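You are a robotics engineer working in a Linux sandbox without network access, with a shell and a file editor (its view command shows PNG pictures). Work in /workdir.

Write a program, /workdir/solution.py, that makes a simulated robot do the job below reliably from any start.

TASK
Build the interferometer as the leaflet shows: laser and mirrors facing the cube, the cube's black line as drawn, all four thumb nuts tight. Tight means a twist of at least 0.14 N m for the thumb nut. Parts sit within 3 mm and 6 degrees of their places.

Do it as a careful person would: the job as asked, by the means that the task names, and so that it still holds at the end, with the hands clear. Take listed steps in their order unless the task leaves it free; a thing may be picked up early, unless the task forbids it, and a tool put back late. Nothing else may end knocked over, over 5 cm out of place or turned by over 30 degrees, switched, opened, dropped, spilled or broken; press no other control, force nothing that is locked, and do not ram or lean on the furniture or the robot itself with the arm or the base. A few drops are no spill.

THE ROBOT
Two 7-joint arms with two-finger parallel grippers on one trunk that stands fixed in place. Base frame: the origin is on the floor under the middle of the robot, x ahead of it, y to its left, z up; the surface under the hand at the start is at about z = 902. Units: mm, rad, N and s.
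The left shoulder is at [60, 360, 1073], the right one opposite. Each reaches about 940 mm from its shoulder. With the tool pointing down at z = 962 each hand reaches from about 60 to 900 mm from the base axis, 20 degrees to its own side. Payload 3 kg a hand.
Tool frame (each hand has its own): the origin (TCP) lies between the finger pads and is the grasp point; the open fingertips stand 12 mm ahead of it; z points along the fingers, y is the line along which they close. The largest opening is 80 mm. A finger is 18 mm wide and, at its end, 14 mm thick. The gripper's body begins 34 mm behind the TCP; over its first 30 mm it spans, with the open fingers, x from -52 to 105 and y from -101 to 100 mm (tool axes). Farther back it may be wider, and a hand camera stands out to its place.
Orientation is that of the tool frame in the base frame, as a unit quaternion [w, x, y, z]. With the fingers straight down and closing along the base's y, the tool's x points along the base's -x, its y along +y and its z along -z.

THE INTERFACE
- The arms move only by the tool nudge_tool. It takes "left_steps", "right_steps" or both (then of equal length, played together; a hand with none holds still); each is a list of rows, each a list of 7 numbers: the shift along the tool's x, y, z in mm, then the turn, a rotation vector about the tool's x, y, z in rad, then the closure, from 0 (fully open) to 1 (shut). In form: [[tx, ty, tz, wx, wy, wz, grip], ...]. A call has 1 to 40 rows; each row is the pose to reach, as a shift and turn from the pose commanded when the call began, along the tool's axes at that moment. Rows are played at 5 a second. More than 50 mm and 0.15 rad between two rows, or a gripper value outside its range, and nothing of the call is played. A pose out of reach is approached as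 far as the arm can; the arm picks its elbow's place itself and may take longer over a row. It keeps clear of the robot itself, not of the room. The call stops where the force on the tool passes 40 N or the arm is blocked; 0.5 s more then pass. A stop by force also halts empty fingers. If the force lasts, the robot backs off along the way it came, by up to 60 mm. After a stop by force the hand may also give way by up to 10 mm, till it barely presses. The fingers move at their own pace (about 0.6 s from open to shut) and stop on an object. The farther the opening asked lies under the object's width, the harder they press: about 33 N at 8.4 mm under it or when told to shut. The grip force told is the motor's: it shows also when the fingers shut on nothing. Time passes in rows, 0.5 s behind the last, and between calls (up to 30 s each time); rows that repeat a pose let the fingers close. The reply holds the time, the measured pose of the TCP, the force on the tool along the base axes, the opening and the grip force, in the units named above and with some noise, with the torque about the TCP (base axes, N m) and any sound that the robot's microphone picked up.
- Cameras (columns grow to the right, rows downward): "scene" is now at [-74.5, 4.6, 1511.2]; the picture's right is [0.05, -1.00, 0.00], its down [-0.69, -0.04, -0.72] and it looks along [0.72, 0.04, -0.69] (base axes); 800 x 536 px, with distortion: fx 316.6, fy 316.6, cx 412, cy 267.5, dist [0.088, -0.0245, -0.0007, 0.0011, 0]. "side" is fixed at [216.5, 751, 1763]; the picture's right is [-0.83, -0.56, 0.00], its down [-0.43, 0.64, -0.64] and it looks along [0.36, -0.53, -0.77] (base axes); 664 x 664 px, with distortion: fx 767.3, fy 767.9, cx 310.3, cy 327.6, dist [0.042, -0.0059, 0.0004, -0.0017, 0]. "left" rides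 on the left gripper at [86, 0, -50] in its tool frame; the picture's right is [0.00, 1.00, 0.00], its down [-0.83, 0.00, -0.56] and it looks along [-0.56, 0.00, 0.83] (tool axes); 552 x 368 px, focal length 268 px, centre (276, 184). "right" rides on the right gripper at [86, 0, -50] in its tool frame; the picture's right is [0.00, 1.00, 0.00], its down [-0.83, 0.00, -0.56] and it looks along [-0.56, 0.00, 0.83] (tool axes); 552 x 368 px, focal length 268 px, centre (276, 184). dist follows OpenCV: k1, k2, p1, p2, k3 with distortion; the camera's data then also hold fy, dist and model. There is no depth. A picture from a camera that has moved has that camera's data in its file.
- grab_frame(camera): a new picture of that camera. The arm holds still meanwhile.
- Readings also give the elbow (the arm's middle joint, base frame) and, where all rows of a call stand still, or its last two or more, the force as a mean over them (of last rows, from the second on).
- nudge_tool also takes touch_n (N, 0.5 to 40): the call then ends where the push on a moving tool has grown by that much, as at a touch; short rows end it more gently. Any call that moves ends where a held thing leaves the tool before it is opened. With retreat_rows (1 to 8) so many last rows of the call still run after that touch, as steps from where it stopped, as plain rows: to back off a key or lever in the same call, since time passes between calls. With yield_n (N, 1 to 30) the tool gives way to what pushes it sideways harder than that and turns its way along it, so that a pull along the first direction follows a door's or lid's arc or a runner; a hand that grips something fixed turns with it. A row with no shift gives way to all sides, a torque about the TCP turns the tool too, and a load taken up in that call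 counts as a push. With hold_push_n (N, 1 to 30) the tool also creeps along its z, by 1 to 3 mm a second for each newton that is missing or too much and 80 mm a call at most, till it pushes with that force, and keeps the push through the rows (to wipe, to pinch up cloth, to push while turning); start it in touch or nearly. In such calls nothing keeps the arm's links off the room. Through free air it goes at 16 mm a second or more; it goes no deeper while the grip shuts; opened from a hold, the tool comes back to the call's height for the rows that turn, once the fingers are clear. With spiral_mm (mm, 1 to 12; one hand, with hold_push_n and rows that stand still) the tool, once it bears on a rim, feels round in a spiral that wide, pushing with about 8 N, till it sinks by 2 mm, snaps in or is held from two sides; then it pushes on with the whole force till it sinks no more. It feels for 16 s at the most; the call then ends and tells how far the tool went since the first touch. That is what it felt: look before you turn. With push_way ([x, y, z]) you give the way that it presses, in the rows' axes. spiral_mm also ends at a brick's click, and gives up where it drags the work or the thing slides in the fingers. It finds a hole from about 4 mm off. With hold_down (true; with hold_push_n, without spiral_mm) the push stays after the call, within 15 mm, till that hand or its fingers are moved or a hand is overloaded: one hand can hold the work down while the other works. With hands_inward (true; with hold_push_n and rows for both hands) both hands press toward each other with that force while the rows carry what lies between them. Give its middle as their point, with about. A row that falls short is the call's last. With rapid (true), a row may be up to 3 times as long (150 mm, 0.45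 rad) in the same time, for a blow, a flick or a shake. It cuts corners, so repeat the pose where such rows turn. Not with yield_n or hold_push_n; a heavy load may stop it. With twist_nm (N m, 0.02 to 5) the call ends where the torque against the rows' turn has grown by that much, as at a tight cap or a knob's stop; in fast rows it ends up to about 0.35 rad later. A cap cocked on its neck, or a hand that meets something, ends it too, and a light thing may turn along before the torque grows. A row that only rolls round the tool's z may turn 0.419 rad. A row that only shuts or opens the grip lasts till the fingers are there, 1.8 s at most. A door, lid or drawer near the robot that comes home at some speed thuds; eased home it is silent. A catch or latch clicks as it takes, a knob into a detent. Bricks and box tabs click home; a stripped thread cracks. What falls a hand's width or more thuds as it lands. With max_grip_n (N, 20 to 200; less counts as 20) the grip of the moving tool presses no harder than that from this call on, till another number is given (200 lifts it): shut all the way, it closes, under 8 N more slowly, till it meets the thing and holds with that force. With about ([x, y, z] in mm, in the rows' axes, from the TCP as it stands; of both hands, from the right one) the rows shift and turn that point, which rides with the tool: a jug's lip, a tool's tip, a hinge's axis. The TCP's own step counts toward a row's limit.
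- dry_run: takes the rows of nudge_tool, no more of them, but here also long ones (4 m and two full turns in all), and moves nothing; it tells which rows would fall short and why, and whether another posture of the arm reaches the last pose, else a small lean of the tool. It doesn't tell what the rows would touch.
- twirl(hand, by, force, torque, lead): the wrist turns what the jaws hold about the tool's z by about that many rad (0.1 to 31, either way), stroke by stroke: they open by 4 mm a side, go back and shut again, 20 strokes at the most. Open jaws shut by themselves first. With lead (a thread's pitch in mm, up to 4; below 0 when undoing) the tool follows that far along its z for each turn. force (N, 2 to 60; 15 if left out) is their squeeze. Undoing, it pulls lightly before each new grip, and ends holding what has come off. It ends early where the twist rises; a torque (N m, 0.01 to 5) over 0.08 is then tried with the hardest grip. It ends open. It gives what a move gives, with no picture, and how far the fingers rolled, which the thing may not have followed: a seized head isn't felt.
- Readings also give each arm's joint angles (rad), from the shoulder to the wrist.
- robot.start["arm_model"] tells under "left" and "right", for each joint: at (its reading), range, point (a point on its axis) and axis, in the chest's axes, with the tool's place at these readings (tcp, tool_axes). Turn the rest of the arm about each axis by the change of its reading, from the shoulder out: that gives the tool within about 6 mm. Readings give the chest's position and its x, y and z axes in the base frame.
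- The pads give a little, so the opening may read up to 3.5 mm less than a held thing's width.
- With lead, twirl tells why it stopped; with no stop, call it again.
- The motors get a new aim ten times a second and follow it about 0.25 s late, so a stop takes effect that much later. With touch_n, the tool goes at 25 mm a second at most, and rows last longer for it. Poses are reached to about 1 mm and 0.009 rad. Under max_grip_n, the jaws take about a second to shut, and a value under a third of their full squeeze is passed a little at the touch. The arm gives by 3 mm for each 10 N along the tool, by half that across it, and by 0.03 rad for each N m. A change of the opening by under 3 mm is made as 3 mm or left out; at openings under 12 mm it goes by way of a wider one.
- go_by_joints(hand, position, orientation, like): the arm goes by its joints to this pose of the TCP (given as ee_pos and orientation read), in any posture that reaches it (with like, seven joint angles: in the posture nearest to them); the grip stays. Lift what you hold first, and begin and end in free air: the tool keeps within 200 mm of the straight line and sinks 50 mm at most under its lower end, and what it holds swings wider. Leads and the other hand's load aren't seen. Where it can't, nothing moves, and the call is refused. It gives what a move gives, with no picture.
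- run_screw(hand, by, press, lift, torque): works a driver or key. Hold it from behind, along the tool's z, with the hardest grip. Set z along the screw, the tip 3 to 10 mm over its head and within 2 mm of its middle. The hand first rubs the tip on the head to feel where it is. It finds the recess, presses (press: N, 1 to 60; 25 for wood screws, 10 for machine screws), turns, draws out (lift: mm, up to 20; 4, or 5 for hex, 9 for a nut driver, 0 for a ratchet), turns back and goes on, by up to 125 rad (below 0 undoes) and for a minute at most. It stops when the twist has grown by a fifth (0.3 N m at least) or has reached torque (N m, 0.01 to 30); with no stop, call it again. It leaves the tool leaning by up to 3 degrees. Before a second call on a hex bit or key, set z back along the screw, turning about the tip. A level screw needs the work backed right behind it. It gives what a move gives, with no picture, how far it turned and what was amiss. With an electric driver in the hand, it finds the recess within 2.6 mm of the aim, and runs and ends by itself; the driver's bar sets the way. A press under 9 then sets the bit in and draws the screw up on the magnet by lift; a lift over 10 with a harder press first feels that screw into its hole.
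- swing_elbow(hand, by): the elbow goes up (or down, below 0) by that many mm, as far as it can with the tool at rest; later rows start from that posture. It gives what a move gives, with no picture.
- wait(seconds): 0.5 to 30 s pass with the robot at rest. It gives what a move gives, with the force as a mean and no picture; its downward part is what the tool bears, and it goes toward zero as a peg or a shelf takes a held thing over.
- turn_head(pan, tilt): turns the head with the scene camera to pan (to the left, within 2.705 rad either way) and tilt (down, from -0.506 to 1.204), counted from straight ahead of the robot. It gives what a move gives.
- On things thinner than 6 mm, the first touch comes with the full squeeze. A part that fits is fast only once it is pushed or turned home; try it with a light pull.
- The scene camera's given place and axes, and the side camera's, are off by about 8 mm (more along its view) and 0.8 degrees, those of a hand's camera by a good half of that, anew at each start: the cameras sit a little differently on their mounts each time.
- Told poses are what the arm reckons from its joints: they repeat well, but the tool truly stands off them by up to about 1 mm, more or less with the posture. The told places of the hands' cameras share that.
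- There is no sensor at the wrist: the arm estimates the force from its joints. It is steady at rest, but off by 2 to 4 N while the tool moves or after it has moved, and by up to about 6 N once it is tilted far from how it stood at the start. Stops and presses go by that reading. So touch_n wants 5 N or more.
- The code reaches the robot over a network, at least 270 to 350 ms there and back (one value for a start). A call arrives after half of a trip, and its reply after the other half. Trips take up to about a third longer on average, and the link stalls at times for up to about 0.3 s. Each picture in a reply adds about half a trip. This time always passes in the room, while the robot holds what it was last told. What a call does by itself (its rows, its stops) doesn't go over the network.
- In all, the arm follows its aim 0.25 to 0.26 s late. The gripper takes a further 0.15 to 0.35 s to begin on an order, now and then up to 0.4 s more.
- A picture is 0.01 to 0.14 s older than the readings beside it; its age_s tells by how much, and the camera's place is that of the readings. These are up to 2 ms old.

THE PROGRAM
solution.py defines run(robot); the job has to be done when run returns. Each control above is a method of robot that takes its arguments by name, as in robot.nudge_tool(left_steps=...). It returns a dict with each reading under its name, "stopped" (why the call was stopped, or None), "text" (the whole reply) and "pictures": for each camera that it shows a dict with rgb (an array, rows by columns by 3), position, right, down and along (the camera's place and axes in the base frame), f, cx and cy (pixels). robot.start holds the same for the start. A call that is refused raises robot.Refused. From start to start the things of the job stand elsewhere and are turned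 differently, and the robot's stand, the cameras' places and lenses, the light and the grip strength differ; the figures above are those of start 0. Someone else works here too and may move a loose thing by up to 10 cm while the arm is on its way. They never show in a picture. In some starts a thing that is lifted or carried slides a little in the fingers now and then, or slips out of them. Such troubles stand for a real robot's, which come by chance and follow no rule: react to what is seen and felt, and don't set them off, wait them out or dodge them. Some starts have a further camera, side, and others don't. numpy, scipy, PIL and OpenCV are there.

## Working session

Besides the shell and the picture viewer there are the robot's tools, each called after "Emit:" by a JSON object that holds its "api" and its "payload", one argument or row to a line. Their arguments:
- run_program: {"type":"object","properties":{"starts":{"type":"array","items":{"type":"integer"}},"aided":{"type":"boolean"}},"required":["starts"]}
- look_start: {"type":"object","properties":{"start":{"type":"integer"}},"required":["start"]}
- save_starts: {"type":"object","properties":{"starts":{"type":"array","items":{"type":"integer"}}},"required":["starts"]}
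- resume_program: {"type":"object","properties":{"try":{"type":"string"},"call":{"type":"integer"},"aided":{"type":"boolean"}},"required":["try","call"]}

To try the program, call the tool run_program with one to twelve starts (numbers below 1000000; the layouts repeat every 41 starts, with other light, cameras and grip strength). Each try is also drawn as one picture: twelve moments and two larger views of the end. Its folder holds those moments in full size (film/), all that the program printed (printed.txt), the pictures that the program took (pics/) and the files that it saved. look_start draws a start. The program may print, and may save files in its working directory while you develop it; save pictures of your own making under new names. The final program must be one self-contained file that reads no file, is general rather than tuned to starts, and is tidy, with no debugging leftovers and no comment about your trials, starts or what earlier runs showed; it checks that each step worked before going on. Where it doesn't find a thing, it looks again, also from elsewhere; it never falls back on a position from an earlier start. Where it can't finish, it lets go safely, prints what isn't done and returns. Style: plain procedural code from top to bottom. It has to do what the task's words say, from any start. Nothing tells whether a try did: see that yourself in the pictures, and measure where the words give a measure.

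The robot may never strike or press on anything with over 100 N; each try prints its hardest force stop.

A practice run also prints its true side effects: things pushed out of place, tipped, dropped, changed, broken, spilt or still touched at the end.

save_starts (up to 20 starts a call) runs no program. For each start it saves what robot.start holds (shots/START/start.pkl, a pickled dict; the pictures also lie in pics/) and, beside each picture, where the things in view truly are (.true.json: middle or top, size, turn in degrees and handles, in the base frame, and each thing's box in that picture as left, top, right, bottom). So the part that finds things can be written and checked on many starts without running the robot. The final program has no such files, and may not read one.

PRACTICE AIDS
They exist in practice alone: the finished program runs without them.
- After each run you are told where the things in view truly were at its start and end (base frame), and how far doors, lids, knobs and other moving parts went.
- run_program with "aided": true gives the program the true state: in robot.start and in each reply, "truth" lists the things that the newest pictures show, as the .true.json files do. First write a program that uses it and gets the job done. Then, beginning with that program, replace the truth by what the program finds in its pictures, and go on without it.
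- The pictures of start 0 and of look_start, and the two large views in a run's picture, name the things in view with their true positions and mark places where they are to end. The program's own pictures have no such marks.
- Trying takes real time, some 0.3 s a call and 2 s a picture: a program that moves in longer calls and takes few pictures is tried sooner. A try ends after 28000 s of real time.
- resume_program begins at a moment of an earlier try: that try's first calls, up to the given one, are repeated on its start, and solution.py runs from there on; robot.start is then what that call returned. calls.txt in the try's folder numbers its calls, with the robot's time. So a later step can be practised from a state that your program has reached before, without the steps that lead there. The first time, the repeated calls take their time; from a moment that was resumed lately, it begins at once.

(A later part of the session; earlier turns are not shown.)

```bash
cd /workdir; kill 4266; cat src/p3.py src/p4.py
```

```text
# Pictures and edge fitting

def finger_model(width):
    half = width / 2
    return make_model(mirrored((-10, 10, half - .5, half + 15, -12, 13), [1])
                      + mirrored((-12, 12, half + 5, half + 30, -34, -8), [1]), spacing=100.)


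def told_camera(picture):
    axes = np.array([picture['right'], picture['down'], picture['along']]).T
    return frame(Rotation.from_matrix(axes).as_matrix(), picture['position'])


def make_view(picture, camera, screens=(), **more):
    """A picture without distortion, prepared for edge search. Screens are (model, pose) pairs that hide things."""
    rgb = np.ascontiguousarray(picture['rgb'])
    f, centre = picture['f'], np.array([picture['cx'], picture['cy']]) - .5
    if np.any(picture.get('dist', 0)):
        lens = np.array([[f, 0, centre[0]], [0, picture.get('fy', f), centre[1]], [0, 0, 1]])
        plain = np.array([[f, 0, centre[0]], [0, f, centre[1]], [0, 0, 1]])
        rgb = cv2.undistort(rgb, lens, np.array(picture['dist'], float), None, plain)
    image = np.sqrt(rgb.astype(np.float32) + 8) * 9.24
    grey = image.mean(2, keepdims=True)
    return dict(rgb=rgb, image=grey + .7 * (image - grey), camera=camera, f=f, centre=centre, screens=list(screens), **more)


def project(view, points):
    """Pixels of points given in the camera's frame."""
    return points[..., :2] / np.maximum(points[..., 2:], 1.) * view['f'] + view['centre']


def sample(image, pixel, method=cv2.INTER_LINEAR):
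    pixel = pixel.astype(np.float32)
    return cv2.remap(image, pixel[..., 0], pixel[..., 1], method, borderMode=cv2.BORDER_REPLICATE)


def in_picture(view, points):
    place = carry(inv(view['camera']), points)
    pixel = project(view, place)
    return (place[..., 2] > 20) & (pixel > 4).all(-1) & (pixel < np.array(view['rgb'].shape[1::-1]) - 5).all(-1)


def unhidden(view, points, others=()):
    """Which points of the room the view shows past its screens and other (model, pose) pairs."""
    shown = in_picture(view, points)
    eye = view['camera'][:3, 3]
    for model, pose in list(others) + view['screens']:
        rays, middle = unit(points - eye), carry(pose, model['middle']) - eye
        near = shown & (norm(np.cross(rays, middle), axis=1) < model['radius'])
        if near.any():
            shown[near] = ~blocked(model, carry(inv(pose), points[near]), carry(inv(pose), eye))
    return shown


def visible_edges(model, pose, view, others=()):
    """The model's edge samples that the view shows."""
    eye = carry(inv(pose), view['camera'][:3, 3])
    rows = [model['edges']]
    for axis, centre, radius, low, high in model['rods']:
        offset = np.delete(eye, axis) - centre
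        opening = np.arccos(min(radius / max(norm(offset), 1e-6), 1.))
        levels = np.arange(low + 1, high - .5, 2.)
        for angle in np.arctan2(offset[1], offset[0]) + np.array([-opening, opening]):
            radial = np.insert([np.cos(angle), np.sin(angle)], axis, 0)
            points = np.insert(np.array(centre, float), axis, 0) + radius * radial + np.outer(levels, EYE[axis])
            rows.append(np.c_[points, np.tile(np.r_[EYE[axis], radial, radial, OUTLINE], (len(levels), 1))])
    rows = np.vstack(rows)
    sight = unit(eye - rows[:, :3])
    face1, face2, sort = (sight * rows[:, 6:9]).sum(1), (sight * rows[:, 9:12]).sum(1), rows[:, 12]
    keep = np.where(sort == CONVEX, np.maximum(face1, face2) > .05, (np.minimum(face1, face2) > .15) | (sort == OUTLINE))
    rows = rows[keep & (abs((sight * rows[:, 3:6]).sum(1)) < .96)]
    lifted = carry(pose, rows[:, :3] + .3 * (rows[:, 6:9] + rows[:, 9:12]))
    return rows[unhidden(view, lifted, [(model, pose)] + list(others))]


def edge_pixels(rows, to_camera, view):
    """Pixels of edge samples and the edges' unit normals in the picture."""
    pixel = project(view, carry(to_camera, rows[:, :3]))
    along = unit(project(view, carry(to_camera, rows[:, :3] + .1 * rows[:, 3:6])) - pixel)
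    return pixel, along[:, ::-1] * [-1, 1]


def match_edges(view, pixel, normal, is_line, reach):
    """The best step of brightness or colour (or thin dark line) across each edge sample: offset and strength."""
    steps = np.arange(-reach - 2, reach + 2.1, .5)
    across = pixel[:, None] + steps[:, None] * normal[:, None]
    along = normal[:, None, ::-1] * [-1, 1]
    profile = np.mean([sample(view['image'], across + k * along, cv2.INTER_CUBIC) for k in range(-2, 3)], 0)
    step = norm(profile[:, 5:-1] + profile[:, 4:-2] - profile[:, 2:-4] - profile[:, 1:-5], axis=2) / 2
    dip = (profile[:, 6:] + profile[:, :-6] - 2 * profile[:, 3:-3])[..., 1:].mean(2)
    response = np.where(is_line[:, None], dip, step)
    before, at, after = response[:, :-2], response[:, 1:-1], response[:, 2:]
    strength = np.where((at >= before) & (at > after), np.maximum(at, 0), 0)
    offset = steps[4:-4] + np.clip(.25 * (before - after) / np.minimum(before - 2 * at + after, -1e-6), -.5, .5)
    best = (np.sqrt(strength) * np.exp(-1.4 * (offset / reach) ** 2)).argmax(1)[:, None]
    return np.take_along_axis(offset, best, 1)[:, 0], np.take_along_axis(strength, best, 1)[:, 0]


def spread(shift, rise, tilt, spin):
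    return np.array([shift, shift, rise, tilt, tilt, spin])


FIXED = spread(1e-3, 1e-3, 1e-5, 1e-5)
ARM_WOBBLE = spread(.4, .4, .0012, .0012)
STEADY = spread(.15, .15, .0007, .0007)


def fit(bodies, views, reaches, others=(), wobble=ARM_WOBBLE, mount=FIXED):
    """Move bodies and cameras until the bodies' edges lie on the edges in the views.

    A body is (model, pose, pivot, spread): it may move about the pivot frame by about its spread. Each camera may
    move by the wobble, and all together on their mount. Reaches are the search widths in pixels, one a round.
    """
    count = len(bodies)
    stiffness = np.concatenate([body[3] for body in bodies] + [wobble] * len(views) + [mount]) ** -2.
    state = np.zeros((count + len(views) + 1, 6))

    def current():
        return ([pivot @ twist_to_frame(x) @ inv(pivot) @ pose for (_, pose, pivot, _), x in zip(bodies, state)],
                [view['camera'] @ twist_to_frame(state[-1]) @ twist_to_frame(x) for view, x in zip(views, state[count:])])

    for reach in reaches:
        poses, cameras = current()
        matches = []
        for b, v in itertools.product(range(count), range(len(views))):
            rest = [(bodies[k][0], poses[k]) for k in range(count) if k != b] + list(others)
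            rows = visible_edges(bodies[b][0], poses[b], dict(views[v], camera=cameras[v]), rest)
            if len(rows):
                pixel, normal = edge_pixels(rows, inv(cameras[v]) @ poses[b], views[v])
                offset, strength = match_edges(views[v], pixel, normal, rows[:, 12] == LINE, reach)
                matches.append((b, v, rows[:, :3], pixel + offset[:, None] * normal, normal, strength))
        for tolerance in max(reach / 4, .4) * np.array([2, 1.4, 1, 1]):
            matrix, vector = np.diag(stiffness), -stiffness * state.ravel()
            seen, matched = np.zeros(count), np.zeros(count)
            for b, v, points, goal, normal, strength in matches:
                place = carry(inv(cameras[v]) @ poses[b], points)
                miss = ((goal - project(views[v], place)) * normal).sum(1)
                slope = np.c_[normal, -(normal * place[:, :2]).sum(1) / place[:, 2]] * views[v]['f'] / place[:, 2:]
                to_pivot = inv(bodies[b][2]) @ cameras[v]
                pull = slope @ to_pivot[:3, :3].T
                by_camera = -np.c_[slope, np.cross(place, slope)]
                jacobian = np.c_[pull, np.cross(carry(to_pivot, place) - state[b, :3], pull), by_camera, by_camera]
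                weight = strength ** 2 / (strength ** 2 + 36) / (1 + (miss / tolerance) ** 2) ** 1.5 / (2 * tolerance) ** 2
                index = (6 * np.array([b, count + v, len(state) - 1])[:, None] + np.arange(6)).ravel()
                matrix[np.ix_(index, index)] += jacobian.T @ (jacobian * weight[:, None])
                vector[index] += jacobian.T @ (miss * weight)
                seen[b] += len(miss)
                matched[b] += (strength ** 2 / (strength ** 2 + 9) * (abs(miss) < .8)).sum()
            state += np.linalg.solve(matrix, vector).reshape(-1, 6)
            poses, cameras = current()
    return dict(poses=poses, cameras=cameras, mount=twist_to_frame(state[-1]), seen=seen, support=matched / np.maximum(seen, 20))


def guess_plate(views, around, span):
    """Match the light plate, mats and leaflet against the dark table in a top view of the pictures."""
    step = 4.
    xs, ys = np.arange(-220 - span, 240 + span, step), np.arange(-500 - span, 550 + span, step)
    margin = int(span / step)
    local = grid(xs, ys, [0])[:, :, 0]
    pattern = np.zeros(local.shape[:2], np.float32)
    for x0, x1, y0, y1 in MAT_AREAS + [PLATE_AREA, (185, 300, -185, 235)]:
        pattern[(local[..., 0] > x0) & (local[..., 0] < x1) & (local[..., 1] > y0) & (local[..., 1] < y1)] = 1
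    best = (0., around)
    for yaw in np.radians(np.arange(-9, 9.1, 1.5)):
        pose = around @ upright(0, 0, 0, yaw)
        points = carry(pose, local - 6 * UP)
        total, number = 0, 0
        for view in views:
            shown = in_picture(view, points)
            grey = sample(view['rgb'], project(view, carry(inv(view['camera']), points))).mean(2)
            total, number = total + shown * (np.minimum(grey / np.percentile(grey[shown], 80), 1) - .6), number + shown
        top = (total / np.maximum(number, 1)).astype(np.float32)
        score = cv2.matchTemplate(top, pattern[margin:-margin, margin:-margin], cv2.TM_CCOEFF_NORMED)
        i, j = np.unravel_index(score.argmax(), score.shape)
        if score[i, j] > best[0]:
            best = (score[i, j], pose @ upright((i - margin) * step, (j - margin) * step, 0))
    return best


# Moving the arms

DOWN = np.diag([-1., 1., -1.])
EMPTY = 1.5


def command(name, **arguments):
    world['calls'] = world.get('calls', 0) + 1  # DEV
    reply = getattr(world['robot'], name)(**arguments)
    world['reading'].update({key: value for key, value in reply.items() if key.startswith(HANDS)})
    plan = world['carrying']
    if plan and (opening(plan['hand']) < EMPTY or 'left the tool' in (reply.get('stopped') or '')):
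        raise RuntimeError(f'the {plan["thing"]["kind"]} slipped out of the fingers')
    return reply


def tool(hand):
    w, x, y, z = world['reading'][hand + '_orientation']
    return frame(Rotation.from_quat([x, y, z, w]).as_matrix(), world['reading'][hand + '_ee_pos'])


def opening(hand):
    return world['reading'][hand + '_width']


def posture(hand, poses):
    """For tool poses: the last joint's angle from the middle of its range, and the room left to the arm's limits."""
    shoulder, middle, half_range = world['arms'][hand]
    along = poses[..., :3, 2]
    flange = poses[..., :3, 3] - 207 * along - shoulder
    forearm = unit(flange)
    for _ in range(3):
        side = unit(forearm - along * dot(forearm, along))
        wrist = flange - 88 * side
        span = norm(wrist, axis=-1, keepdims=True)
        out = wrist / span
        dip = .21 + np.arccos(np.clip((393 ** 2 + span ** 2 - 327 ** 2) / (2 * 393 * span), -1, 1))
        forearm = out * np.cos(dip) - unit(UP - out * out[..., 2:]) * np.sin(dip)
    roll = wrap(np.arctan2(-dot(side, poses[..., :3, 1]), -dot(side, poses[..., :3, 0])) - middle)
    bend = np.arccos(np.clip(dot(forearm, along), -1, 1))
    room = np.min([712 - span, span - 240, 100 * (half_range - .2 - abs(roll)), 100 * (bend - .3)], 0)
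    return roll[..., 0], room[..., 0]


def tilt_and_yaw(pose):
    tilt = swing(-UP, pose[:3, 2])
    return tilt, yaw_of(turn(-tilt) @ pose[:3, :3] @ DOWN)


def tool_pose(place, yaw, tilt=(0, 0, 0)):
    return frame(turn(tilt) @ turn([0, 0, yaw]) @ DOWN, place)


def path(hand, start, goal, stride=35.):
    """Poses along the straight way to the goal, turning the way round that the wrist allows."""
    (tilt0, yaw0), (tilt1, yaw1) = tilt_and_yaw(start), tilt_and_yaw(goal)
    shift = goal[:3, 3] - start[:3, 3]
    for spin in sorted(wrap(yaw1 - yaw0) + np.array([0, -2, 2]) * np.pi, key=abs):
        count = int(max(norm(shift) / stride, (abs(spin) + norm(tilt1 - tilt0)) / .125)) + 1
        poses = np.array([tool_pose(start[:3, 3] + k * shift, yaw0 + k * spin, tilt0 + k * (tilt1 - tilt0))
                          for k in np.linspace(0, 1, count + 1)])
        if abs(np.diff(posture(hand, poses)[0])).max() < 2:
            break
    return poses[1:]


def play(hand, poses, **options):
    """Send poses to the arm. Returns why it stopped early, or None."""
    for first in range(0, len(poses), 20):
        base = inv(tool(hand))
        rows = [frame_to_twist(base @ pose).tolist() + [world['closure'][hand]] for pose in poses[first:first + 20]]
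        stopped = command('nudge_tool', **{hand + '_steps': rows}, **options)['stopped']
        if stopped:
            return stopped
    return None


def shift(hand, steps, **options):
    """Shift the tool by steps along the base axes. Axes with no step stay where they are."""
    for first in range(0, len(steps), 40):
        rows = (np.array(steps[first:first + 40]) - (steps[first - 1] if first else 0)) @ tool(hand)[:3, :3]
        rows = [[*row, 0., 0., 0., world['closure'][hand]] for row in rows.tolist()]
        stopped = command('nudge_tool', **{hand + '_steps': rows}, **options)['stopped']
        if stopped:
            return stopped
    return None


def skeleton(hand, angles):
    """The places and axes of an arm's joints, and its tool's pose, at these joint angles."""
    arm = world['arm model'][hand]
    pose, places, axes = world['chest'], [], []
    for point, axis, change in zip(arm['point'], arm['axis'], angles - arm['at']):
        places.append(carry(pose, point))
        axes.append(pose[:3, :3] @ axis)
        rotation = turn(np.multiply(change, axis))
        pose = pose @ frame(rotation, point - rotation @ point)
    return np.array(places), np.array(axes), pose @ frame(np.transpose(arm['tool_axes']), arm['tcp'])


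def joints_for(hand, angles, goal):
    """Joint angles that reach a near goal with the least change, and the way they can change with the tool at rest."""
    for _ in range(3):
        places, axes, pose = skeleton(hand, angles)
        jacobian = np.c_[np.cross(axes, pose[:3, 3] - places) / 1000, axes].T
        miss = np.r_[(goal - pose)[:3, 3] / 1000, cv2.Rodrigues(goal[:3, :3] @ pose[:3, :3].T)[0].ravel()]
        angles = angles + jacobian.T @ np.linalg.solve(jacobian @ jacobian.T + 1e-5 * np.eye(6), miss)
    return angles, np.linalg.svd(jacobian)[2][-1]


def arm_is_free(hand, angles):
    """Whether the joints keep off their limits and the arm keeps off the bench's corner posts."""
    low, high = np.transpose(world['arm model'][hand]['range'])
    places, axes, _ = skeleton(hand, angles)
    shoulder, elbow, wrist = places[0], places[3], places[5]
    spine = [elbow + 55 * axes[3], elbow - 55 * axes[3], places[2], (shoulder + places[2]) / 2, *np.linspace(elbow, wrist, 7)]
    gaps = np.maximum(abs(carry(inv(world['plate']), spine)[:, None, :2] - POSTS) - POST_RADIUS, 0)
    return (abs(angles - (low + high) / 2) < (high - low) / 2 - .07).all() and norm(gaps, axis=2).min() > 82


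def forecast(hand, angles, poses):
    """How many of the poses the arm can follow from these joint angles, and how awkward it stands by then."""
    count = 0
    for pose in poses:
        following = joints_for(hand, angles, pose)[0]
        if not arm_is_free(hand, following):
            break
        angles, count = following, count + 1
    return count, abs(angles[2])


def arrange_elbow(hand, poses, tolerance=1.):
    """Swing the elbow, if need be, to where the arm can follow most of the poses. Returns how many that are."""
    angles = np.array(world['reading'][hand + '_joint angles'])
    count, awkward = forecast(hand, angles, poses)
    if count == len(poses) and awkward < tolerance:
        return count
    here, modelled = tool(hand), skeleton(hand, angles)[2]
    best = (100 * count - awkward + .3 * tolerance, count, [])
    for side in (1, -1):
        chain, way = [angles], side * joints_for(hand, angles, modelled)[1]
        for _ in range(14):
            following, onward = joints_for(hand, chain[-1] + .3 * way, modelled)
            if not arm_is_free(hand, following) and arm_is_free(hand, chain[-1]):
                break
            chain, way = chain + [following], onward * np.sign(onward @ way)
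            count, awkward = forecast(hand, following, poses)
            best = max(best, (100 * count - awkward - .02 * len(chain), count, chain[1:]), key=lambda option: option[0])
    x, y, z, w = Rotation.from_matrix(here[:3, :3]).as_quat()
    for following in best[2]:
        command('go_by_joints', hand=hand, position=here[:3, 3].tolist(), orientation=[w, x, y, z], like=following.tolist())
    return best[1]


def move(hand, goal, stride=35.):
    """Go straight to the goal through free air."""
    poses = path(hand, tool(hand), goal, stride)
    while len(poses):
        count = arrange_elbow(hand, poses)
        stopped = play(hand, poses[:count]) if count else 'no room for the arm'
        miss = frame_to_twist(inv(poses[count - 1]) @ tool(hand))
        if stopped or norm(miss[:3]) > 12 or norm(miss[3:]) > .08:
            raise RuntimeError(f'the {hand} hand did not arrive ({stopped})')
        poses = poses[count:]


def set_jaws(hand, width):
    world['closure'][hand] = float(np.clip(1 - width / 80, 0, 1))
    command('nudge_tool', **{hand + '_steps': [[0., 0., 0., 0., 0., 0., world['closure'][hand]]]})


def snapshot(hand):
    picture = command('grab_frame', camera=hand)['pictures'][hand]
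    pose = tool(hand)
    return make_view(picture, pose @ world['mount'][hand], [(finger_model(opening(hand)), pose)], hand=hand, tool=pose)


def azimuth(hand, point):
    way = point - world['arms'][hand][0]
    return np.arctan2(way[1], way[0])


def side_of(hand):
    return 1 if hand == 'left' else -1


def other_hand(hand):
    return HANDS[hand == 'left']


def parking(hand):
    """Where the idle hand waits: high up and as far out as the bench's corner post allows."""
    shoulder, side = world['arms'][hand][0], side_of(hand)
    post = carry(world['plate'], [*POSTS[hand == 'right'], 0])
    way = side * min(.15, side * azimuth(hand, post) - np.arcsin(min(128 / norm((post - shoulder)[:2]), 1)))
    return tool_pose(shoulder + [450 * np.cos(way), 450 * np.sin(way), 160], way)
```

```bash
cd /workdir; cat src/p5.py src/p6.py
```

```text
# Keeping clear of things

MAP_CORNER, MAP_SIZE = np.array([-520, -700]), (1150, 1450)
MARGINS = (1.5, 3, 5, 8, 14)


def skin(boxes, spacing):
    """Points on the faces of boxes."""
    points = []
    for box in np.reshape(boxes, (-1, 3, 2)):
        block = grid(*[np.linspace(low, high, int((high - low) / spacing) + 2) for low, high in box]).reshape(-1, 3)
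        points.append(block[(block[:, :, None] == box).any((1, 2))])
    return np.vstack(points)


HAND_BODY = np.vstack(
    [skin([(-23, 23, -103, 103, -60, -33), (-54, -23, -18, 18, -86, -45), (73, 114, -17, 17, -86, -46)], 8),
     skin([(-32, 32, -103, 103, -106, -68), (32, 73, -17, 17, -106, -68)], 14)]
    + [circle(2, (0, 0), 99, level, 30)[0] for level in range(-270, -119, 30)])
FINGER = skin([(-9.5, 9.5, 0, 15, -9, 12), (-11, 11, 3, 21, -21, -13), (-12, 12, 7, 28, -33, -25)], 5)


def hand_points(width):
    finger = FINGER + [0, width / 2, 0]
    return np.vstack([finger, finger * [1, -1, 1], HAND_BODY])


def within(area, x, y):
    return (x > area[0]) & (x < area[1]) & (y > area[2]) & (y < area[3])


def ground_level(x, y):
    """The height of table, mats and plate in the plate's frame."""
    on_mat = within(MAT_AREAS[0], x, y) | within(MAT_AREAS[1], x, y)
    return np.where(within(PLATE_AREA, x, y), 0., np.where(on_mat, MAT_LEVEL, TABLE_LEVEL))


def solids(*without):
    """Everything that stands on the bench as (model, pose) pairs."""
    found = [(thing['model'], thing['pose']) for thing in world['things']
             if thing['pose'] is not None and not any(thing is other for other in without)]
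    return found + ([(RACK, world['rack'])] if world['rack'] is not None else [])


def surroundings(*without):
    """Everything that can hide a part from a camera."""
    return solids(*without) + [(LEAFLET, world['leaflet'] @ LEAFLET_LEAN), (PLATE_BODY, world['plate'])]


def height_maps(*without):
    """For each margin, how high the hand has to stay above each place of the bench."""
    x, y = np.ogrid[:MAP_SIZE[0], :MAP_SIZE[1]]
    x, y = x + MAP_CORNER[0], y + MAP_CORNER[1]
    ground = ground_level(x, y).astype(np.float32)
    height = np.full(MAP_SIZE, -50, np.float32)
    for area, level in FURNITURE:
        height[within(area, x, y)] = level
    to_leaflet = inv(world['leaflet']) @ world['plate']
    behind, beside = [row[0] * x + row[1] * y + row[3] for row in to_leaflet[:2]]
    slope = np.minimum((behind + 1) * LEAFLET_LEAN[2, 2] / LEAFLET_LEAN[0, 2], 262) + TABLE_LEVEL
    height = np.where(within(LEAFLET_AREA, behind, beside), slope, height).astype(np.float32)
    for model, pose in solids(*without) + [(PLATE, world['plate'])]:
        for piece in model['pieces']:
            points = carry(inv(world['plate']) @ pose, piece)
            cells = np.round(points[:, :2] - MAP_CORNER).astype(np.int32)
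            low, high = np.clip([cells.min(0), cells.max(0) + 1], 0, MAP_SIZE)
            patch = height[low[0]:high[0], low[1]:high[1]]
            if patch.size:
                outline = cv2.convexHull(np.ascontiguousarray((cells - low)[:, ::-1], np.int32))
                covered = cv2.fillConvexPoly(np.zeros(patch.shape, np.uint8), outline, 1) > 0
                patch[covered] = np.maximum(patch[covered], points[:, 2].max())
    maps = []
    for margin in MARGINS:
        disc = cv2.getStructuringElement(cv2.MORPH_ELLIPSE, (2 * int(margin) + 1,) * 2)
        maps.append(np.maximum(cv2.dilate(height, disc) + margin * .7, cv2.dilate(ground, disc) + 2))
    return maps


def clearance(maps, poses, points):
    """For each pose, the widest margin that points riding with it keep from everything (0 if they touch)."""
    poses = (inv(world['plate']) @ np.reshape(poses, (-1, 4, 4))).astype(np.float32)
    result = np.full(len(poses), float(MARGINS[0]))
    for some, margins in ((points[::17], MARGINS[:1]), (points, MARGINS)):
        left = np.flatnonzero(result)
        result[:] = 0
        for chosen in np.array_split(left, len(left) * len(some) // 100000 + 1):
            moved = poses[chosen, :3, :3] @ some.T.astype(np.float32) + poses[chosen, :3, 3:]
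            row, column = [np.clip(moved[:, k] - int(MAP_CORNER[k]) + .5, 0, MAP_SIZE[k] - 1).astype(np.int32) for k in (0, 1)]
            cell = row * MAP_SIZE[1] + column
            for margin, height in zip(margins, maps):
                result[chosen[(moved[:, 2] > height.ravel()[cell]).all(1)]] = margin
    return result


def routes(hand, start, goal, loaded):
    """Ways to the goal as lists of stops, short ones first. With a load, those that keep off the placed parts count as short."""
    built = [thing['pose'][:2, 3] for thing in world['things'] if loaded and thing['step'] is not None]
    found = []
    for lift, *pulls in [(None, 0, 0), *itertools.product((0, 30, 70, 130), *[(0, 50, 120, 220, -70)] * 2)]:
        stops = [start, goal]
        for end, pull in zip((start, goal), pulls if lift is not None else ()):
            way = azimuth(hand, end[:3, 3])
            rise = max(start[2, 3], goal[2, 3]) + lift - end[2, 3]
            stops.insert(-1, upright(-pull * np.cos(way), -pull * np.sin(way), rise) @ end)
        cost = -1 if lift is None else 2 * lift + abs(pulls[0]) + abs(pulls[1])
        for a, b in zip(stops, stops[1:] if built else ()):
            track = np.linspace(a[:2, 3], b[:2, 3], 30)
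            cost += 5 * norm(track[-1] - track[0]) * (norm(track[:, None] - built, axis=2).min(1) < 65).mean()
        found.append((cost, stops))
    return [stops for _, stops in sorted(found, key=lambda item: item[0])]


def travel(hand, goal, load=None):
    """Go to the goal over everything on the bench. A load is a held thing, which gets room to slide in the fingers."""
    start, points = tool(hand), hand_points(opening(hand))
    if load:
        outline = carry(load['held'], load['model']['edges'][::2, :3])
        points = np.vstack([points, outline, outline - 22 * start[2, :3]])
    maps = height_maps(load)
    best = (0, None)
    for stops in routes(hand, start, goal, bool(load)):
        poses = np.vstack([path(hand, a, b, 12.) for a, b in zip(stops, stops[1:])])
        if posture(hand, poses)[1].min() < min(0, *posture(hand, np.array([start, goal]))[1]) - 3:
            continue
        from_ends = np.minimum(*[norm((poses - end)[:, :3] @ [[100, 0], [0, 100], [0, 0], [1, 1]], axis=1).max(1) for end in (start, goal)])
        worst = (clearance(maps, poses, points) + np.maximum(MARGINS[-1] - from_ends / 3, 0)).min()
        if worst > best[0]:
            best = (worst, stops)
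        if worst >= MARGINS[-1]:
            break
    if best[1] is None:
        raise RuntimeError(f'no free way for the {hand} hand')
    for previous, stop in zip(best[1], best[1][1:]):
        if not np.allclose(previous, stop, atol=.01):
            move(hand, stop, 16. if load else 40.)


def viewpoint(hand, target, distance, yaw, pitch, maps):
    """The free tool pose most like the wished one that has the target in the middle of the camera's picture.

    The yaw counts from the arm's own direction, the pitch from fingers straight down. Returns cost and pose.
    """
    changes = grid(np.arange(-12, 12) * np.pi / 12, np.arange(-.6, .85, .1) - pitch, [1, .85, 1.2]).reshape(-1, 3)
    heading = azimuth(hand, target) + yaw
    poses = np.array([frame(turn([0, 0, heading + a]) @ turn([0, -pitch - b, 0]) @ DOWN) for a, b, _ in changes])
    aims = carry(world['mount'][hand], np.outer(changes[:, 2] * distance, [0, -.1, 1]))
    poses[:, :3, 3] = target - (poses[:, :3, :3] @ aims[:, :, None])[:, :, 0]
    cost = .5 * abs(changes[:, 0]) + abs(changes[:, 1]) + 2 * abs(changes[:, 2] - 1)
    order = [k for k in np.argsort(cost) if posture(hand, poses[k])[1] > 5 and leaves_room(hand, poses[k])]
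    for k in order:
        eye = (poses[k] @ world['mount'][hand])[:3, 3]
        to_leaflet = inv(world['leaflet'] @ LEAFLET_LEAN)
        hidden = blocked(LEAFLET, carry(to_leaflet, target[None]), carry(to_leaflet, eye))[0]
        if not hidden and clearance(maps, poses[k], hand_points(80))[0] >= MARGINS[-1]:
            return cost[k], poses[k]
    return np.inf, None


def leaves_room(hand, poses):
    """Whether the hand and wrist at tool poses stay on their side of the other, parked arm."""
    other = other_hand(hand)
    way = azimuth(other, parking(other)[:3, 3])
    across = side_of(hand) * np.array([-np.sin(way), np.cos(way), 0])
    distance = (poses[..., :3, 3] - world['arms'][other][0]) @ across
    return np.minimum(distance + 40, distance - 250 * poses[..., :3, 2] @ across) > 240


def park(hand):
    if norm(tool(hand)[:3, 3] - parking(hand)[:3, 3]) > 20:
        travel(hand, parking(hand))
        arrange_elbow(hand, [parking(hand)], .3)


def look(hand, target, distance, yaw=0., pitch=-.2):
    """Take a picture of a place with the empty hand. Returns a list with the view, empty if there is none to be had."""
    pose = viewpoint(hand, target, distance, yaw, pitch, height_maps())[1]
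    if pose is None:
        return []
    park(other_hand(hand))
    if world['closure'][hand] > 0:
        set_jaws(hand, 80)
    travel(hand, pose)
    return [snapshot(hand)]


# Planning how to take a part and where to put it

OPEN_TO_TAKE, OPEN_TO_LEAVE = 14, 8
PAD = grid(np.linspace(-8, 8, 9), [1], np.linspace(-5, 11, 9)).reshape(-1, 3)


def pad_places(model, axis, box, reach):
    """Places for the middle of the pads: all over a grip, and where the fingertips just clear the ground on any side."""
    ranges = []
    for k, (low, high) in enumerate(box):
        count = 0 if k == axis else int(np.ceil((high - low - 4) / 20))
        values = list((low + high) / 2 + np.arange(-count, count + 1) * (high - low - 4) / max(2 * count, 1))
        for value in (model['corners'][:, k].min() + reach[k], model['corners'][:, k].max() - reach[k]):
            values += [value] * bool(k != axis and low - 8 < value < high + 8)
        ranges.append(values)
    return grid(*ranges).reshape(-1, 3)


def holds(model):
    """The ways to hold a part: tool poses in its frame, the widths gripped, and how insecure each way is."""
    if 'holds' not in model:
        found = []
        for (axis, box), side, angle in itertools.product(model['grips'], (1, -1), np.radians(np.arange(0, 360, 7.5))):
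            box = np.reshape(box, (3, 2))
            width, across = box[axis, 1] - box[axis, 0], side * EYE[axis]
            along = turn(angle * across) @ -EYE[axis - 1]
            rotation = np.c_[np.cross(across, along), across, along]
            hand, pads = hand_points(width + 2) @ rotation.T, [PAD * [1, way * (width / 2 - 2), 1] @ rotation.T for way in (1, -1)]
            for centre in pad_places(model, axis, box, 2.6 + 9 * abs(along) + 9.5 * abs(rotation[:, 0])):
                origin = centre - 3 * along
                contact = min(inside(model, pad + origin).mean() for pad in pads)
                near = hand[norm(hand + origin - model['middle'], axis=1) < model['radius'] + 1] if contact > .1 else None
                if near is not None and not inside(model, near + origin, .5).any():
                    lever = norm(np.cross(across, model.get('meets', centre_of_mass(model)) - centre))
                    found.append((frame(rotation, origin), width, .06 / contact + .3 * (1 - contact) + .008 * lever))
        model['holds'] = [np.array(column) for column in zip(*found)]
    return model['holds']


def hold_costs(hand, model, pose, maps, slack, tilt_cost, lean=0., skew=0.):
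    """For each hold, what it costs with the part at this pose, and which of the part's look-alike poses suits it best.

    With a lean, hand and part are tipped by that angle about the line along which the fingers close. With a skew,
    the hand is turned by that angle about the vertical, and the part follows as the fingers close.
    """
    tools, widths, _ = holds(model)
    alike = np.array([pose @ upright(0, 0, 0, 2 * np.pi * k / model['turns']) for k in range(model['turns'])])
    tools = tools @ frame(turn([0, lean, 0]))
    tilts = np.arccos(np.clip(-alike[:, 2, :3] @ tools[:, :3, 2].T, -1, 1))
    i, k = np.nonzero((tilts < 1.35) & (abs(alike[:, 2, :3] @ tools[:, :3, 1].T) < .42))
    poses = alike[i] @ tools[k]
    poses[:, :3, :3] = turn([0, 0, skew]) @ poses[:, :3, :3]
    roll, room = posture(hand, poses)
    room = np.minimum(room, posture(hand, raised(poses, 80))[1]) * leaves_room(hand, poses)
    margin = np.zeros(len(poses))
    for width in set(widths):
        chosen = (room > 0) & (widths[k] == width)
        margin[chosen] = clearance(maps, poses[chosen], hand_points(min(width + slack, 80)))
    cost = tilt_cost * tilts[i, k] + 1 / np.maximum(margin, 1) + .3 * np.maximum(1 - room / 25, 0) + .03 * abs(roll) + 2 * abs(lean)
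    for failed in world['failures'][hand]:
        cost += .4 * (norm((poses - failed)[:, :3] * [100, 100, 100, 1], axis=(1, 2)) < 50)
    costs = np.full(tilts.shape, np.inf)
    costs[i, k] = np.where(margin > 0, cost, np.inf)
    return costs.min(0), alike, costs.argmin(0)


def steadiness(model, rest):
    """The angle by which a resting part can be tipped before it falls over."""
    corners = (model['corners'] - centre_of_mass(model)) @ rest.T
    feet = corners[corners[:, 2] < corners[:, 2].min() + 1]
    return np.arctan2((feet @ circle(2, (0, 0), 1, 0, 16)[0].T).max(0).min(), -corners[:, 2].min())


def free_spots(model, maps, near):
    """A few places of flat ground with room round them, near a point and where both hands reach."""
    local = grid(np.arange(-320, 180, 15), np.arange(-420, 480, 15), [0]).reshape(-1, 3)
    local[:, 2] = ground_level(local[:, 0], local[:, 1])
    ring = np.vstack([circle(2, (0, 0), share * model['radius'] + 4, 0, 16)[0] for share in (.3, .6, .9)])
    around = local[:, None] + ring
    flat = (ground_level(around[..., 0], around[..., 1]) == local[:, 2:]).all(1)
    spots = carry(world['plate'], local[flat])
    poses = [frame(EYE, spot) for spot in spots]
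    free = clearance(maps, poses, 1.4 * ring + 5 * UP) >= MARGINS[-1]
    crowding = sum(clearance(maps, poses, circle(2, (0, 0), radius, 16, 40)[0]) < MARGINS[-1] for radius in (60, 85, 110))
    chosen = []
    for wish in [near] + list(carry(world['plate'], [(-200, 25, 0), (-100, 300, 0), (-100, -250, 0), (-150, 170, 0), (-150, -120, 0)])):
        cost = np.where(free, norm(spots - wish, axis=1) + 45 * crowding, np.inf)
        if free.any():
            chosen.append(spots[cost.argmin()])
            free &= norm(spots - chosen[-1], axis=1) > 70
    return chosen


def stages(thing, maps):
    """Poses in which a thing can be set down on the way, each with the leans from which it falls into that pose."""
    model, any_way_up, found = thing['model'], thing['pose'][2, 2] < .9, []
    spots = free_spots(model, maps, carry(thing['pose'], model['middle']))
    for rest in rests(model) if any_way_up else [EYE]:
        steady = steadiness(model, rest)
        yaws = np.arange(0, 2 * np.pi / (model['turns'] if abs(rest[2, 2]) > .99 else 1), np.pi / 4)
        if steady > .2 and rest[2, 2] > thing['pose'][2, 2] - .5:
            leans = (0., -.2, .2) if any_way_up and steady > .33 else (0.,)
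            found += [(resting(model, turn([0, 0, yaw]) @ rest, spot), leans) for spot in spots for yaw in yaws]
    return found


def plan_move(thing, target, skew=0.):
    """Plan to bring a thing to its target, or else the first of several moves that get it there.

    With no target, any other place will do.
    """
    model, maps = thing['model'], height_maps(thing)
    tools, widths, insecure = holds(model)
    taking = {hand: hold_costs(hand, model, thing['pose'], maps, OPEN_TO_TAKE, .5, skew=skew) for hand in HANDS}
    ends = [(hand, None, 0., hold_costs(hand, model, target, maps, OPEN_TO_LEAVE, 1.5)) for hand in HANDS if target is not None]
    direct = min([(taking[hand][0] + leaving[0] + insecure).min() for hand, _, _, leaving in ends], default=np.inf)
    ideal = min([(leaving[0] + insecure).min() for *_, leaving in ends], default=0)
    places = []
    if direct > ideal + 1.1 and min(taking[hand][0].min() for hand in HANDS) < np.inf:
        places = stages(thing, maps)
    for (n, (pose, leans)), hand in itertools.product(enumerate(places), HANDS):
        ends += [(hand, n, lean, hold_costs(hand, model, pose, maps, OPEN_TO_TAKE, .5, lean)) for lean in leans]
    to_go = {n: np.inf if target is not None else 300 / (1 + norm((pose - thing['pose'])[:2, 3])) for n, (pose, _) in enumerate(places)}
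    to_go[None] = 0.
    for _ in range(4):
        onward = {hand: np.min([leaving[0] + to_go[n] for by, n, _, leaving in ends if by == hand] + [insecure + np.inf], 0) for hand in HANDS}
        for hand, n, lean, again in ends:
            if n is not None and not lean:
                to_go[n] = min(to_go[n], (again[0] + insecure + onward[hand]).min())
    best = dict(cost=np.inf)
    for hand, n, lean, leaving in ends:
        cost = taking[hand][0] + insecure + leaving[0] + to_go[n]
        k = cost.argmin()
        if cost[k] < best['cost']:
            start, end = [alike[choice[k]] for _, alike, choice in (taking[hand], leaving)]
            best = dict(cost=cost[k], hand=hand, thing=thing, hold=tools[k], width=widths[k], start=start, end=end,
                        lean=lean, skew=skew, final=n is None)
    return best


def plan_step(kind, target):
    """The next move towards having a part of this kind at the target. If need be, a part in the way is moved first."""
    loose = [thing for thing in world['things'] if thing['step'] is None and thing['pose'] is not None]
    wanted = [thing for thing in loose if thing['kind'] == kind]
    standing = [thing for thing in wanted if thing['pose'][2, 2] > .9]
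    for things, skews in ((standing, [0.]), (wanted, [0.]), (wanted, [-.2, .2]), (wanted, [-.4, .4])):
        plans = [plan_move(thing, target, skew) for thing in things for skew in skews]
        if min([plan['cost'] for plan in plans], default=np.inf) < np.inf:
            return min(plans, key=lambda plan: plan['cost'])
    options = []
    for thing, other in itertools.product(wanted, loose):
        distance = norm((thing['pose'] - other['pose'])[:2, 3])
        if 0 < distance < 190:
            maps = height_maps(thing, other)
            freed = min(hold_costs(hand, thing['model'], thing['pose'], maps, OPEN_TO_TAKE, .5)[0].min() for hand in HANDS)
            options.append((min(freed, 9) + distance / 100, other))
    for _, other in sorted(options, key=lambda option: option[0]):
        plan = plan_move(other, None)
        if plan['cost'] < np.inf:
            return plan
    raise RuntimeError(f'no {kind} can be taken')


def plan_set_down(plan):
    """Change a plan so that the thing that is held goes to a free spot."""
    hand, thing, model = plan['hand'], plan['thing'], plan['thing']['model']
    maps, options = height_maps(thing), []
    for spot, yaw in itertools.product(free_spots(model, maps, tool(hand)[:3, 3]), np.arange(12) * np.pi / 6):
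        for pose in (plan['end'], plan['start']):
            end = resting(model, turn([0, 0, yaw]) @ pose[:3, :3], spot)
            goal = end @ inv(thing['held'])
            if posture(hand, raised(goal, 80))[1] > 0 and clearance(maps, goal, hand_points(plan['width'] + OPEN_TO_LEAVE))[0]:
                options.append((norm(goal - tool(hand)) + 300 * (1 - end[2, 2]) + 30 * abs(posture(hand, goal)[0]), end))
    return dict(plan, final=False, lean=0., end=min(options, key=lambda option: option[0])[1] if options else plan['start'])
```

```bash
cd /workdir; cat src/p7.py
```

```text
# Finding the plate and the parts

def fit_plate(hand, views):
    """Fit the plate's place and the hand camera's seat together. Returns the share of plate edges that match."""
    result = fit([(PLATE, world['plate'], world['plate'], spread(20, 15, .004, .05))], views, (16, 12, 8, 5, 3, 2, 2),
                 wobble=ARM_WOBBLE / 2, mount=spread(7, 7, .008, .008))
    world['plate'] = result['poses'][0]
    world['mount'][hand] = world['mount'][hand] @ result['mount']
    for view in views:
        view['camera'] = view['tool'] @ world['mount'][hand]
    return result['support'][0]


def fit_leaflet(views):
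    """Find the leaflet's place. Returns the share of its edges that match."""
    shifts = grid(np.arange(-24, 49, 3.), np.arange(-72, 73, 3.), [0]).reshape(-1, 3)
    poses = [world['plate'] @ BEHIND_PLATE @ upright(0, 0, 0, yaw) for yaw in np.arange(-.12, .121, .015)]
    scores = np.array([edge_scores(LEAFLET, pose @ LEAFLET_LEAN, shifts, views) for pose in poses])
    i, j = np.unravel_index(scores.argmax(), scores.shape)
    pose = upright(*shifts[j]) @ poses[i]
    result = fit([(LEAFLET, pose @ LEAFLET_LEAN, pose, spread(4, .5, .001, .02))], views, (4, 3, 2))
    world['leaflet'] = result['poses'][0] @ inv(LEAFLET_LEAN)
    return result['support'][0]


def log_colour(rgb):
    logs = np.log(rgb.astype(np.float32) + 4)
    return np.stack([np.log(rgb.mean(-1) + 4), logs[..., 0] - logs[..., 1], logs[..., 1] - logs[..., 2]], -1).astype(np.float32)


def table_brightness(view):
    """How bright the black table is in a picture, judged from whatever ground it shows."""
    if 'table' not in view:
        local = grid(np.arange(*WORK_AREA[:2], 9.), np.arange(*WORK_AREA[2:], 9.), [0]).reshape(-1, 3)
        local[:, 2] = ground_level(local[:, 0], local[:, 1])
        local = local[unhidden(view, carry(world['plate'], local))]
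        pixel = project(view, carry(inv(view['camera']) @ world['plate'], local))
        grey = log_colour(sample(view['rgb'], pixel[None]))[0, :, 0] if len(local) else np.log([60.])
        view['table'] = np.median(grey - 1.2 * (local[:, 2] > TABLE_LEVEL)) if len(local) else grey[0]
    return view['table']


def has_colour(name, colours):
    """How well log colours (brightness counted from the table's) fit a named colour, from 0 to 1."""
    low, high = np.array(COLOURS[name]).T
    return np.clip(.5 + np.minimum(colours - low, high - colours) / [.3, .06, .08], 0, 1).min(-1)


def colour_share(model, pose, views, others=()):
    """The share of the model's body that has its colour in the views."""
    points = grid(*[np.linspace(a + 1.5, b - 1.5, 7) for a, b in zip(model['corners'].min(0), model['corners'].max(0))])
    points = carry(pose, points.reshape(-1, 3)[inside(model, points.reshape(-1, 3), -1.)])
    shares = [[0.]]
    for view in views:
        pixel = project(view, carry(inv(view['camera']), points[unhidden(view, points, others)]))
        if len(pixel):
            colours = log_colour(sample(view['rgb'], pixel[None]))[0] - [table_brightness(view), 0, 0]
            shares.append(has_colour(model['colour'], colours))
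    return np.concatenate(shares).mean()


def find_blobs(views, others=()):
    """Places where the ground looks covered by something unknown, the clearest first: (strength, place, colours)."""
    step = 3.
    local = grid(np.arange(*WORK_AREA[:2], step), np.arange(*WORK_AREA[2:], step), [0])[:, :, 0]
    local[..., 2] = level = ground_level(local[..., 0], local[..., 1])
    points = carry(world['plate'], local)
    patch = np.ones((3, 3), np.uint8)
    plain = cv2.dilate(level, patch, iterations=2) == cv2.erode(level, patch, iterations=2)
    plain &= ~within(np.add(LEAFLET_AREA, [-9, 25, -6, 6]), *np.moveaxis(carry(inv(world['leaflet']), points), 2, 0)[:2])
    heat, weights, looks = np.zeros(level.shape), np.zeros(level.shape), []
    for view in views:
        shown = unhidden(view, points.reshape(-1, 3), others).reshape(level.shape)
        shown = cv2.erode(shown.astype(np.uint8), patch, iterations=2) > 0
        top = sample(cv2.GaussianBlur(view['rgb'], (0, 0), 1), project(view, carry(inv(view['camera']), points)))
        colours = log_colour(np.where(level[..., None] == MAT_LEVEL, top, cv2.medianBlur(top, 5)))
        unlike = np.zeros(level.shape)
        for ground in (TABLE_LEVEL, MAT_LEVEL, 0):
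            region = shown & plain & (level == ground)
            if region.sum() < 100:
                continue
            usual = np.median(colours[region], 0)
            for tolerance in (.45, .25):
                trust = (region * np.exp(-(((colours - usual) / [tolerance, .06, .08]) ** 2).sum(2))).astype(np.float32)
                smooth = cv2.blur(np.dstack([colours * trust[..., None], trust]), (35, 35))
                usual = (smooth[..., :3] + .01 * usual) / (smooth[..., 3:] + .01)
            unlike[region] = norm((colours - usual) / [.3 if ground == MAT_LEVEL else .45, .12, .16], axis=2)[region]
        sight = view['camera'][:3, 3] - points
        weight = shown * plain * np.exp(-(norm(sight, axis=2) / 400) ** 2) * (sight[..., 2] > .4 * norm(sight, axis=2))
        heat += weight * np.minimum(unlike, 1.5) ** 2
        weights += weight
        looks.append((weight, colours - [table_brightness(view), 0, 0]))
    heat = cv2.GaussianBlur(heat, (0, 0), 2) / (cv2.GaussianBlur(weights, (0, 0), 2) + .1)
    blobs = []
    for i, j in np.argwhere((heat == cv2.dilate(heat, np.ones((11, 11)))) & (heat > .3) & (weights > 0)):
        shares = {name: sum(weight[i, j] * has_colour(name, colours[i, j]) for weight, colours in looks) / weights[i, j]
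                  for name in COLOURS}
        blobs.append((heat[i, j], points[i, j], shares))
    return sorted(blobs, key=lambda blob: -blob[0])


def edge_maps(view):
    """For eight directions, how clearly the picture has an edge across that direction near each pixel."""
    if 'edge maps' not in view:
        smooth = cv2.GaussianBlur(view['image'], (0, 0), .8)
        dx, dy = cv2.Sobel(smooth, -1, 1, 0) / 8, cv2.Sobel(smooth, -1, 0, 1) / 8
        slopes = np.array([norm(dx * np.cos(a) + dy * np.sin(a), axis=2) for a in np.arange(8) * np.pi / 8], np.float32)
        clear = np.maximum(slopes - 1.5 * np.roll(slopes, 4, 0), 0)
        layers = [cv2.GaussianBlur(cv2.dilate(layer / (layer + 3), np.ones((3, 3))), (0, 0), 1) for layer in clear]
        view['edge maps'] = np.array([layer - .5 * cv2.blur(layer, (21, 21)) for layer in layers], np.float16)
    return view['edge maps']


def edge_scores(model, pose, shifts, views, others=()):
    """How well the model's edges meet edges in the views at each of the shifts from a pose."""
    total, count = np.zeros(len(shifts)), 20
    for view in views:
        rows = visible_edges(model, pose, view, others)
        rows = rows[::len(rows) // 80 + 1]
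        to_camera = inv(view['camera'])
        normal = edge_pixels(rows, to_camera @ pose, view)[1]
        layer = np.round(np.arctan2(normal[:, 1], normal[:, 0]) * 8 / np.pi).astype(int) % 8
        pixel = project(view, carry(to_camera @ pose, rows[:, :3]) + (shifts @ to_camera[:3, :3].T)[:, None])
        column, row = [np.clip(pixel[..., k] + .5, 0, view['rgb'].shape[1 - k] - 1).astype(int) for k in (0, 1)]
        total += edge_maps(view)[layer, row, column].sum(1, dtype=float)
        count += len(rows)
    return total / count


def rests(model):
    """The rotations in which a part can lie on flat ground, upright first."""
    if 'rests' not in model:
        hull, centre, downs = ConvexHull(model['corners']), centre_of_mass(model), [-UP]
        for *normal, offset in hull.equations:
            foot = centre - np.multiply(normal, np.dot(normal, centre) + offset)
            alike = [turn([0, 0, k * 2 * np.pi / model['turns']]) @ normal for k in range(model['turns'])]
            if (hull.equations[:, :3] @ foot + hull.equations[:, 3]).max() < 1e-6 and np.inner(alike, downs).max() < .98:
                downs.append(np.array(normal))
        model['rests'] = [turn(swing(down, -UP)) for down in downs]
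    return model['rests']


def resting(model, rotation, place):
    """The pose of a turned model that stands on the ground with its middle over a place."""
    pose = frame(rotation, place - rotation @ model['middle'])
    local = carry(inv(world['plate']) @ pose, model['corners'])
    ground = ground_level(*carry(inv(world['plate']), place)[:2])
    return raised(pose, ground - local[:, 2].min())


def loose_body(model, pose, shift=4., rise=1., tilt=.04):
    middle = carry(pose, model['middle'])
    pivot = upright(middle[0], middle[1], carry(pose, model['corners'])[:, 2].min())
    return model, pose, pivot, spread(shift, rise, tilt, .15)


def nearest_views(views, place, count=4):
    shown = [view for view in views if unhidden(view, place + grid([-15, 15], [-15, 15], [15]).reshape(-1, 3)).sum() > 2]
    return sorted(shown, key=lambda view: norm(view['camera'][:3, 3] - place))[:count]


def search(model, place, views, rotations, others=()):
    """The best pose of a model that rests near a place in one of the rotations. Returns its score and the pose."""
    span = 9 + .8 * model['radius']
    shifts = grid(*[np.arange(-span, span + 1, 3.)] * 2, [0]).reshape(-1, 3)
    shifts = shifts[norm(shifts, axis=1) < span]
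    tries = []
    for rotation in rotations:
        period = 2 * np.pi / (model.get('turns', 1) if abs(rotation[2, 2]) > .99 else 1)
        for yaw in np.arange(0, period, min(4.5 / model['radius'], .27)):
            pose = resting(model, turn([0, 0, yaw]) @ rotation, place)
            scores = edge_scores(model, pose, shifts, views, others)
            tries.append((scores.max(), resting(model, pose[:3, :3], place + shifts[scores.argmax()])))
    best = (0., None)
    for _, pose in sorted(tries, key=lambda item: -item[0])[:3 + len(rotations)]:
        result = fit([loose_body(model, pose)], views, (4, 3, 2), others)
        score = result['support'][0]
        if 'colour' in model:
            score *= min(.4 + colour_share(model, result['poses'][0], views, others), 1)
        if score > best[0]:
            best = (score, result['poses'][0])
    return best


def right_way_round(model, pose, views, others):
    """Of the poses that give a part the same outline, the one whose marks and rims the views bear out best."""
    options = []
    for rotation in Rotation.create_group('O').as_matrix():
        flip = frame(rotation, model['middle'] - rotation @ model['middle'])
        if norm(carry(flip, model['corners'])[:, None] - model['corners'], axis=2).min(1).max() < 1.5:
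            evidence = .1 * (pose @ flip)[2, 2]
            for view in views:
                rows = visible_edges(model, pose @ flip, view, others)
                rows = rows[rows[:, 12] == FLAT]
                if len(rows):
                    offset, strength = match_edges(view, *edge_pixels(rows, inv(view['camera']) @ pose @ flip, view), rows[:, 12] == LINE, 2)
                    evidence += (strength ** 2 / (strength ** 2 + 36) * (abs(offset) < 1.2) - .35).sum()
            options.append((evidence, pose @ flip))
    note('  ways', np.array(sorted(o[0] for o in options)).round())  # DEV
    return max(options, key=lambda option: option[0])[1]


def add_rack(views, place):
    """Look for the rack with its three cells near a place."""
    score, pose = search(FULL_RACK, place, views, [EYE], surroundings())
    if score < .5:
        return
    cells = [thing for kind in ('lens cell', 'mirror cell') for thing in world['things'] if thing['kind'] == kind]
    options = []
    for rack in (pose, pose @ upright(0, 0, 0, np.pi)):
        poses = [rack @ upright(x, 0, RACK_FLOOR) for x in RACK_SLOTS]
        options.append((min(colour_share(cell['model'], at, views, [(RACK, rack)]) for cell, at in zip(cells, poses)), rack, poses))
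    share, rack, poses = max(options, key=lambda option: option[0])
    note('rack', score, share)  # DEV
    if share > .15:
        world['rack'] = rack
        for cell, at in zip(cells, poses):
            cell['pose'] = at


def missing(kind):
    return [thing for thing in world['things'] if thing['kind'] == kind and thing['pose'] is None]


def is_taken(points):
    """Whether a known thing stands on most of the points."""
    return any(inside(model, carry(inv(pose), points), 3.).mean() > .25 for model, pose in solids())


def accept(score, kind, pose, views):
    """Give a pose to a missing thing of this kind, unless another thing stands there."""
    model = MODELS[kind]
    if missing(kind) and not is_taken(carry(pose, model['edges'][:, :3])):
        if model.get('marked'):
            pose = right_way_round(model, pose, views, surroundings())
        note('  found', kind, score, tw(inv(world['plate']) @ pose))  # DEV
        keep('found', views[0], [(model, pose)])  # DEV
        missing(kind)[0]['pose'] = pose


def identify(views, lost_at=None):
    """Search the views for the things whose places aren't known. What isn't found standing, or was lost, may lie any way up."""
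    blobs = find_blobs(views, surroundings())
    if lost_at is not None:
        blobs = sorted(blobs, key=lambda blob: norm(blob[1] - lost_at) / 150 - blob[0])[:12]
    for any_way_up in [False] * (lost_at is None) + [True]:
        doubtful = []
        for _, place, shares in blobs:
            near = nearest_views(views, place)
            if world['rack'] is None and shares['red'] + shares['blue'] > .1:
                add_rack(near, place)
            coloured = max(shares[name] for name in ('red', 'blue', 'orange', 'brass', 'green')) > .5
            guesses = []
            for kind, model in MODELS.items():
                likely = shares[model['colour']] > .15 or (model['colour'] in ('white', 'slate') and not coloured)
                if likely and missing(kind) and not is_taken(place + grid([0], [0], [3, 8])[0, 0]):
                    score, pose = search(model, place, near, rests(model) if any_way_up else [EYE], surroundings())
                    guesses += [(score, kind, pose, near)] * bool(score > .5)
            doubtful += guesses
            if guesses and max(guess[0] for guess in guesses) > (.72 if any_way_up else .66):
                accept(*max(guesses, key=lambda guess: guess[0]))
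    for guess in sorted(doubtful, key=lambda guess: -guess[0]):
        accept(*guess)
```

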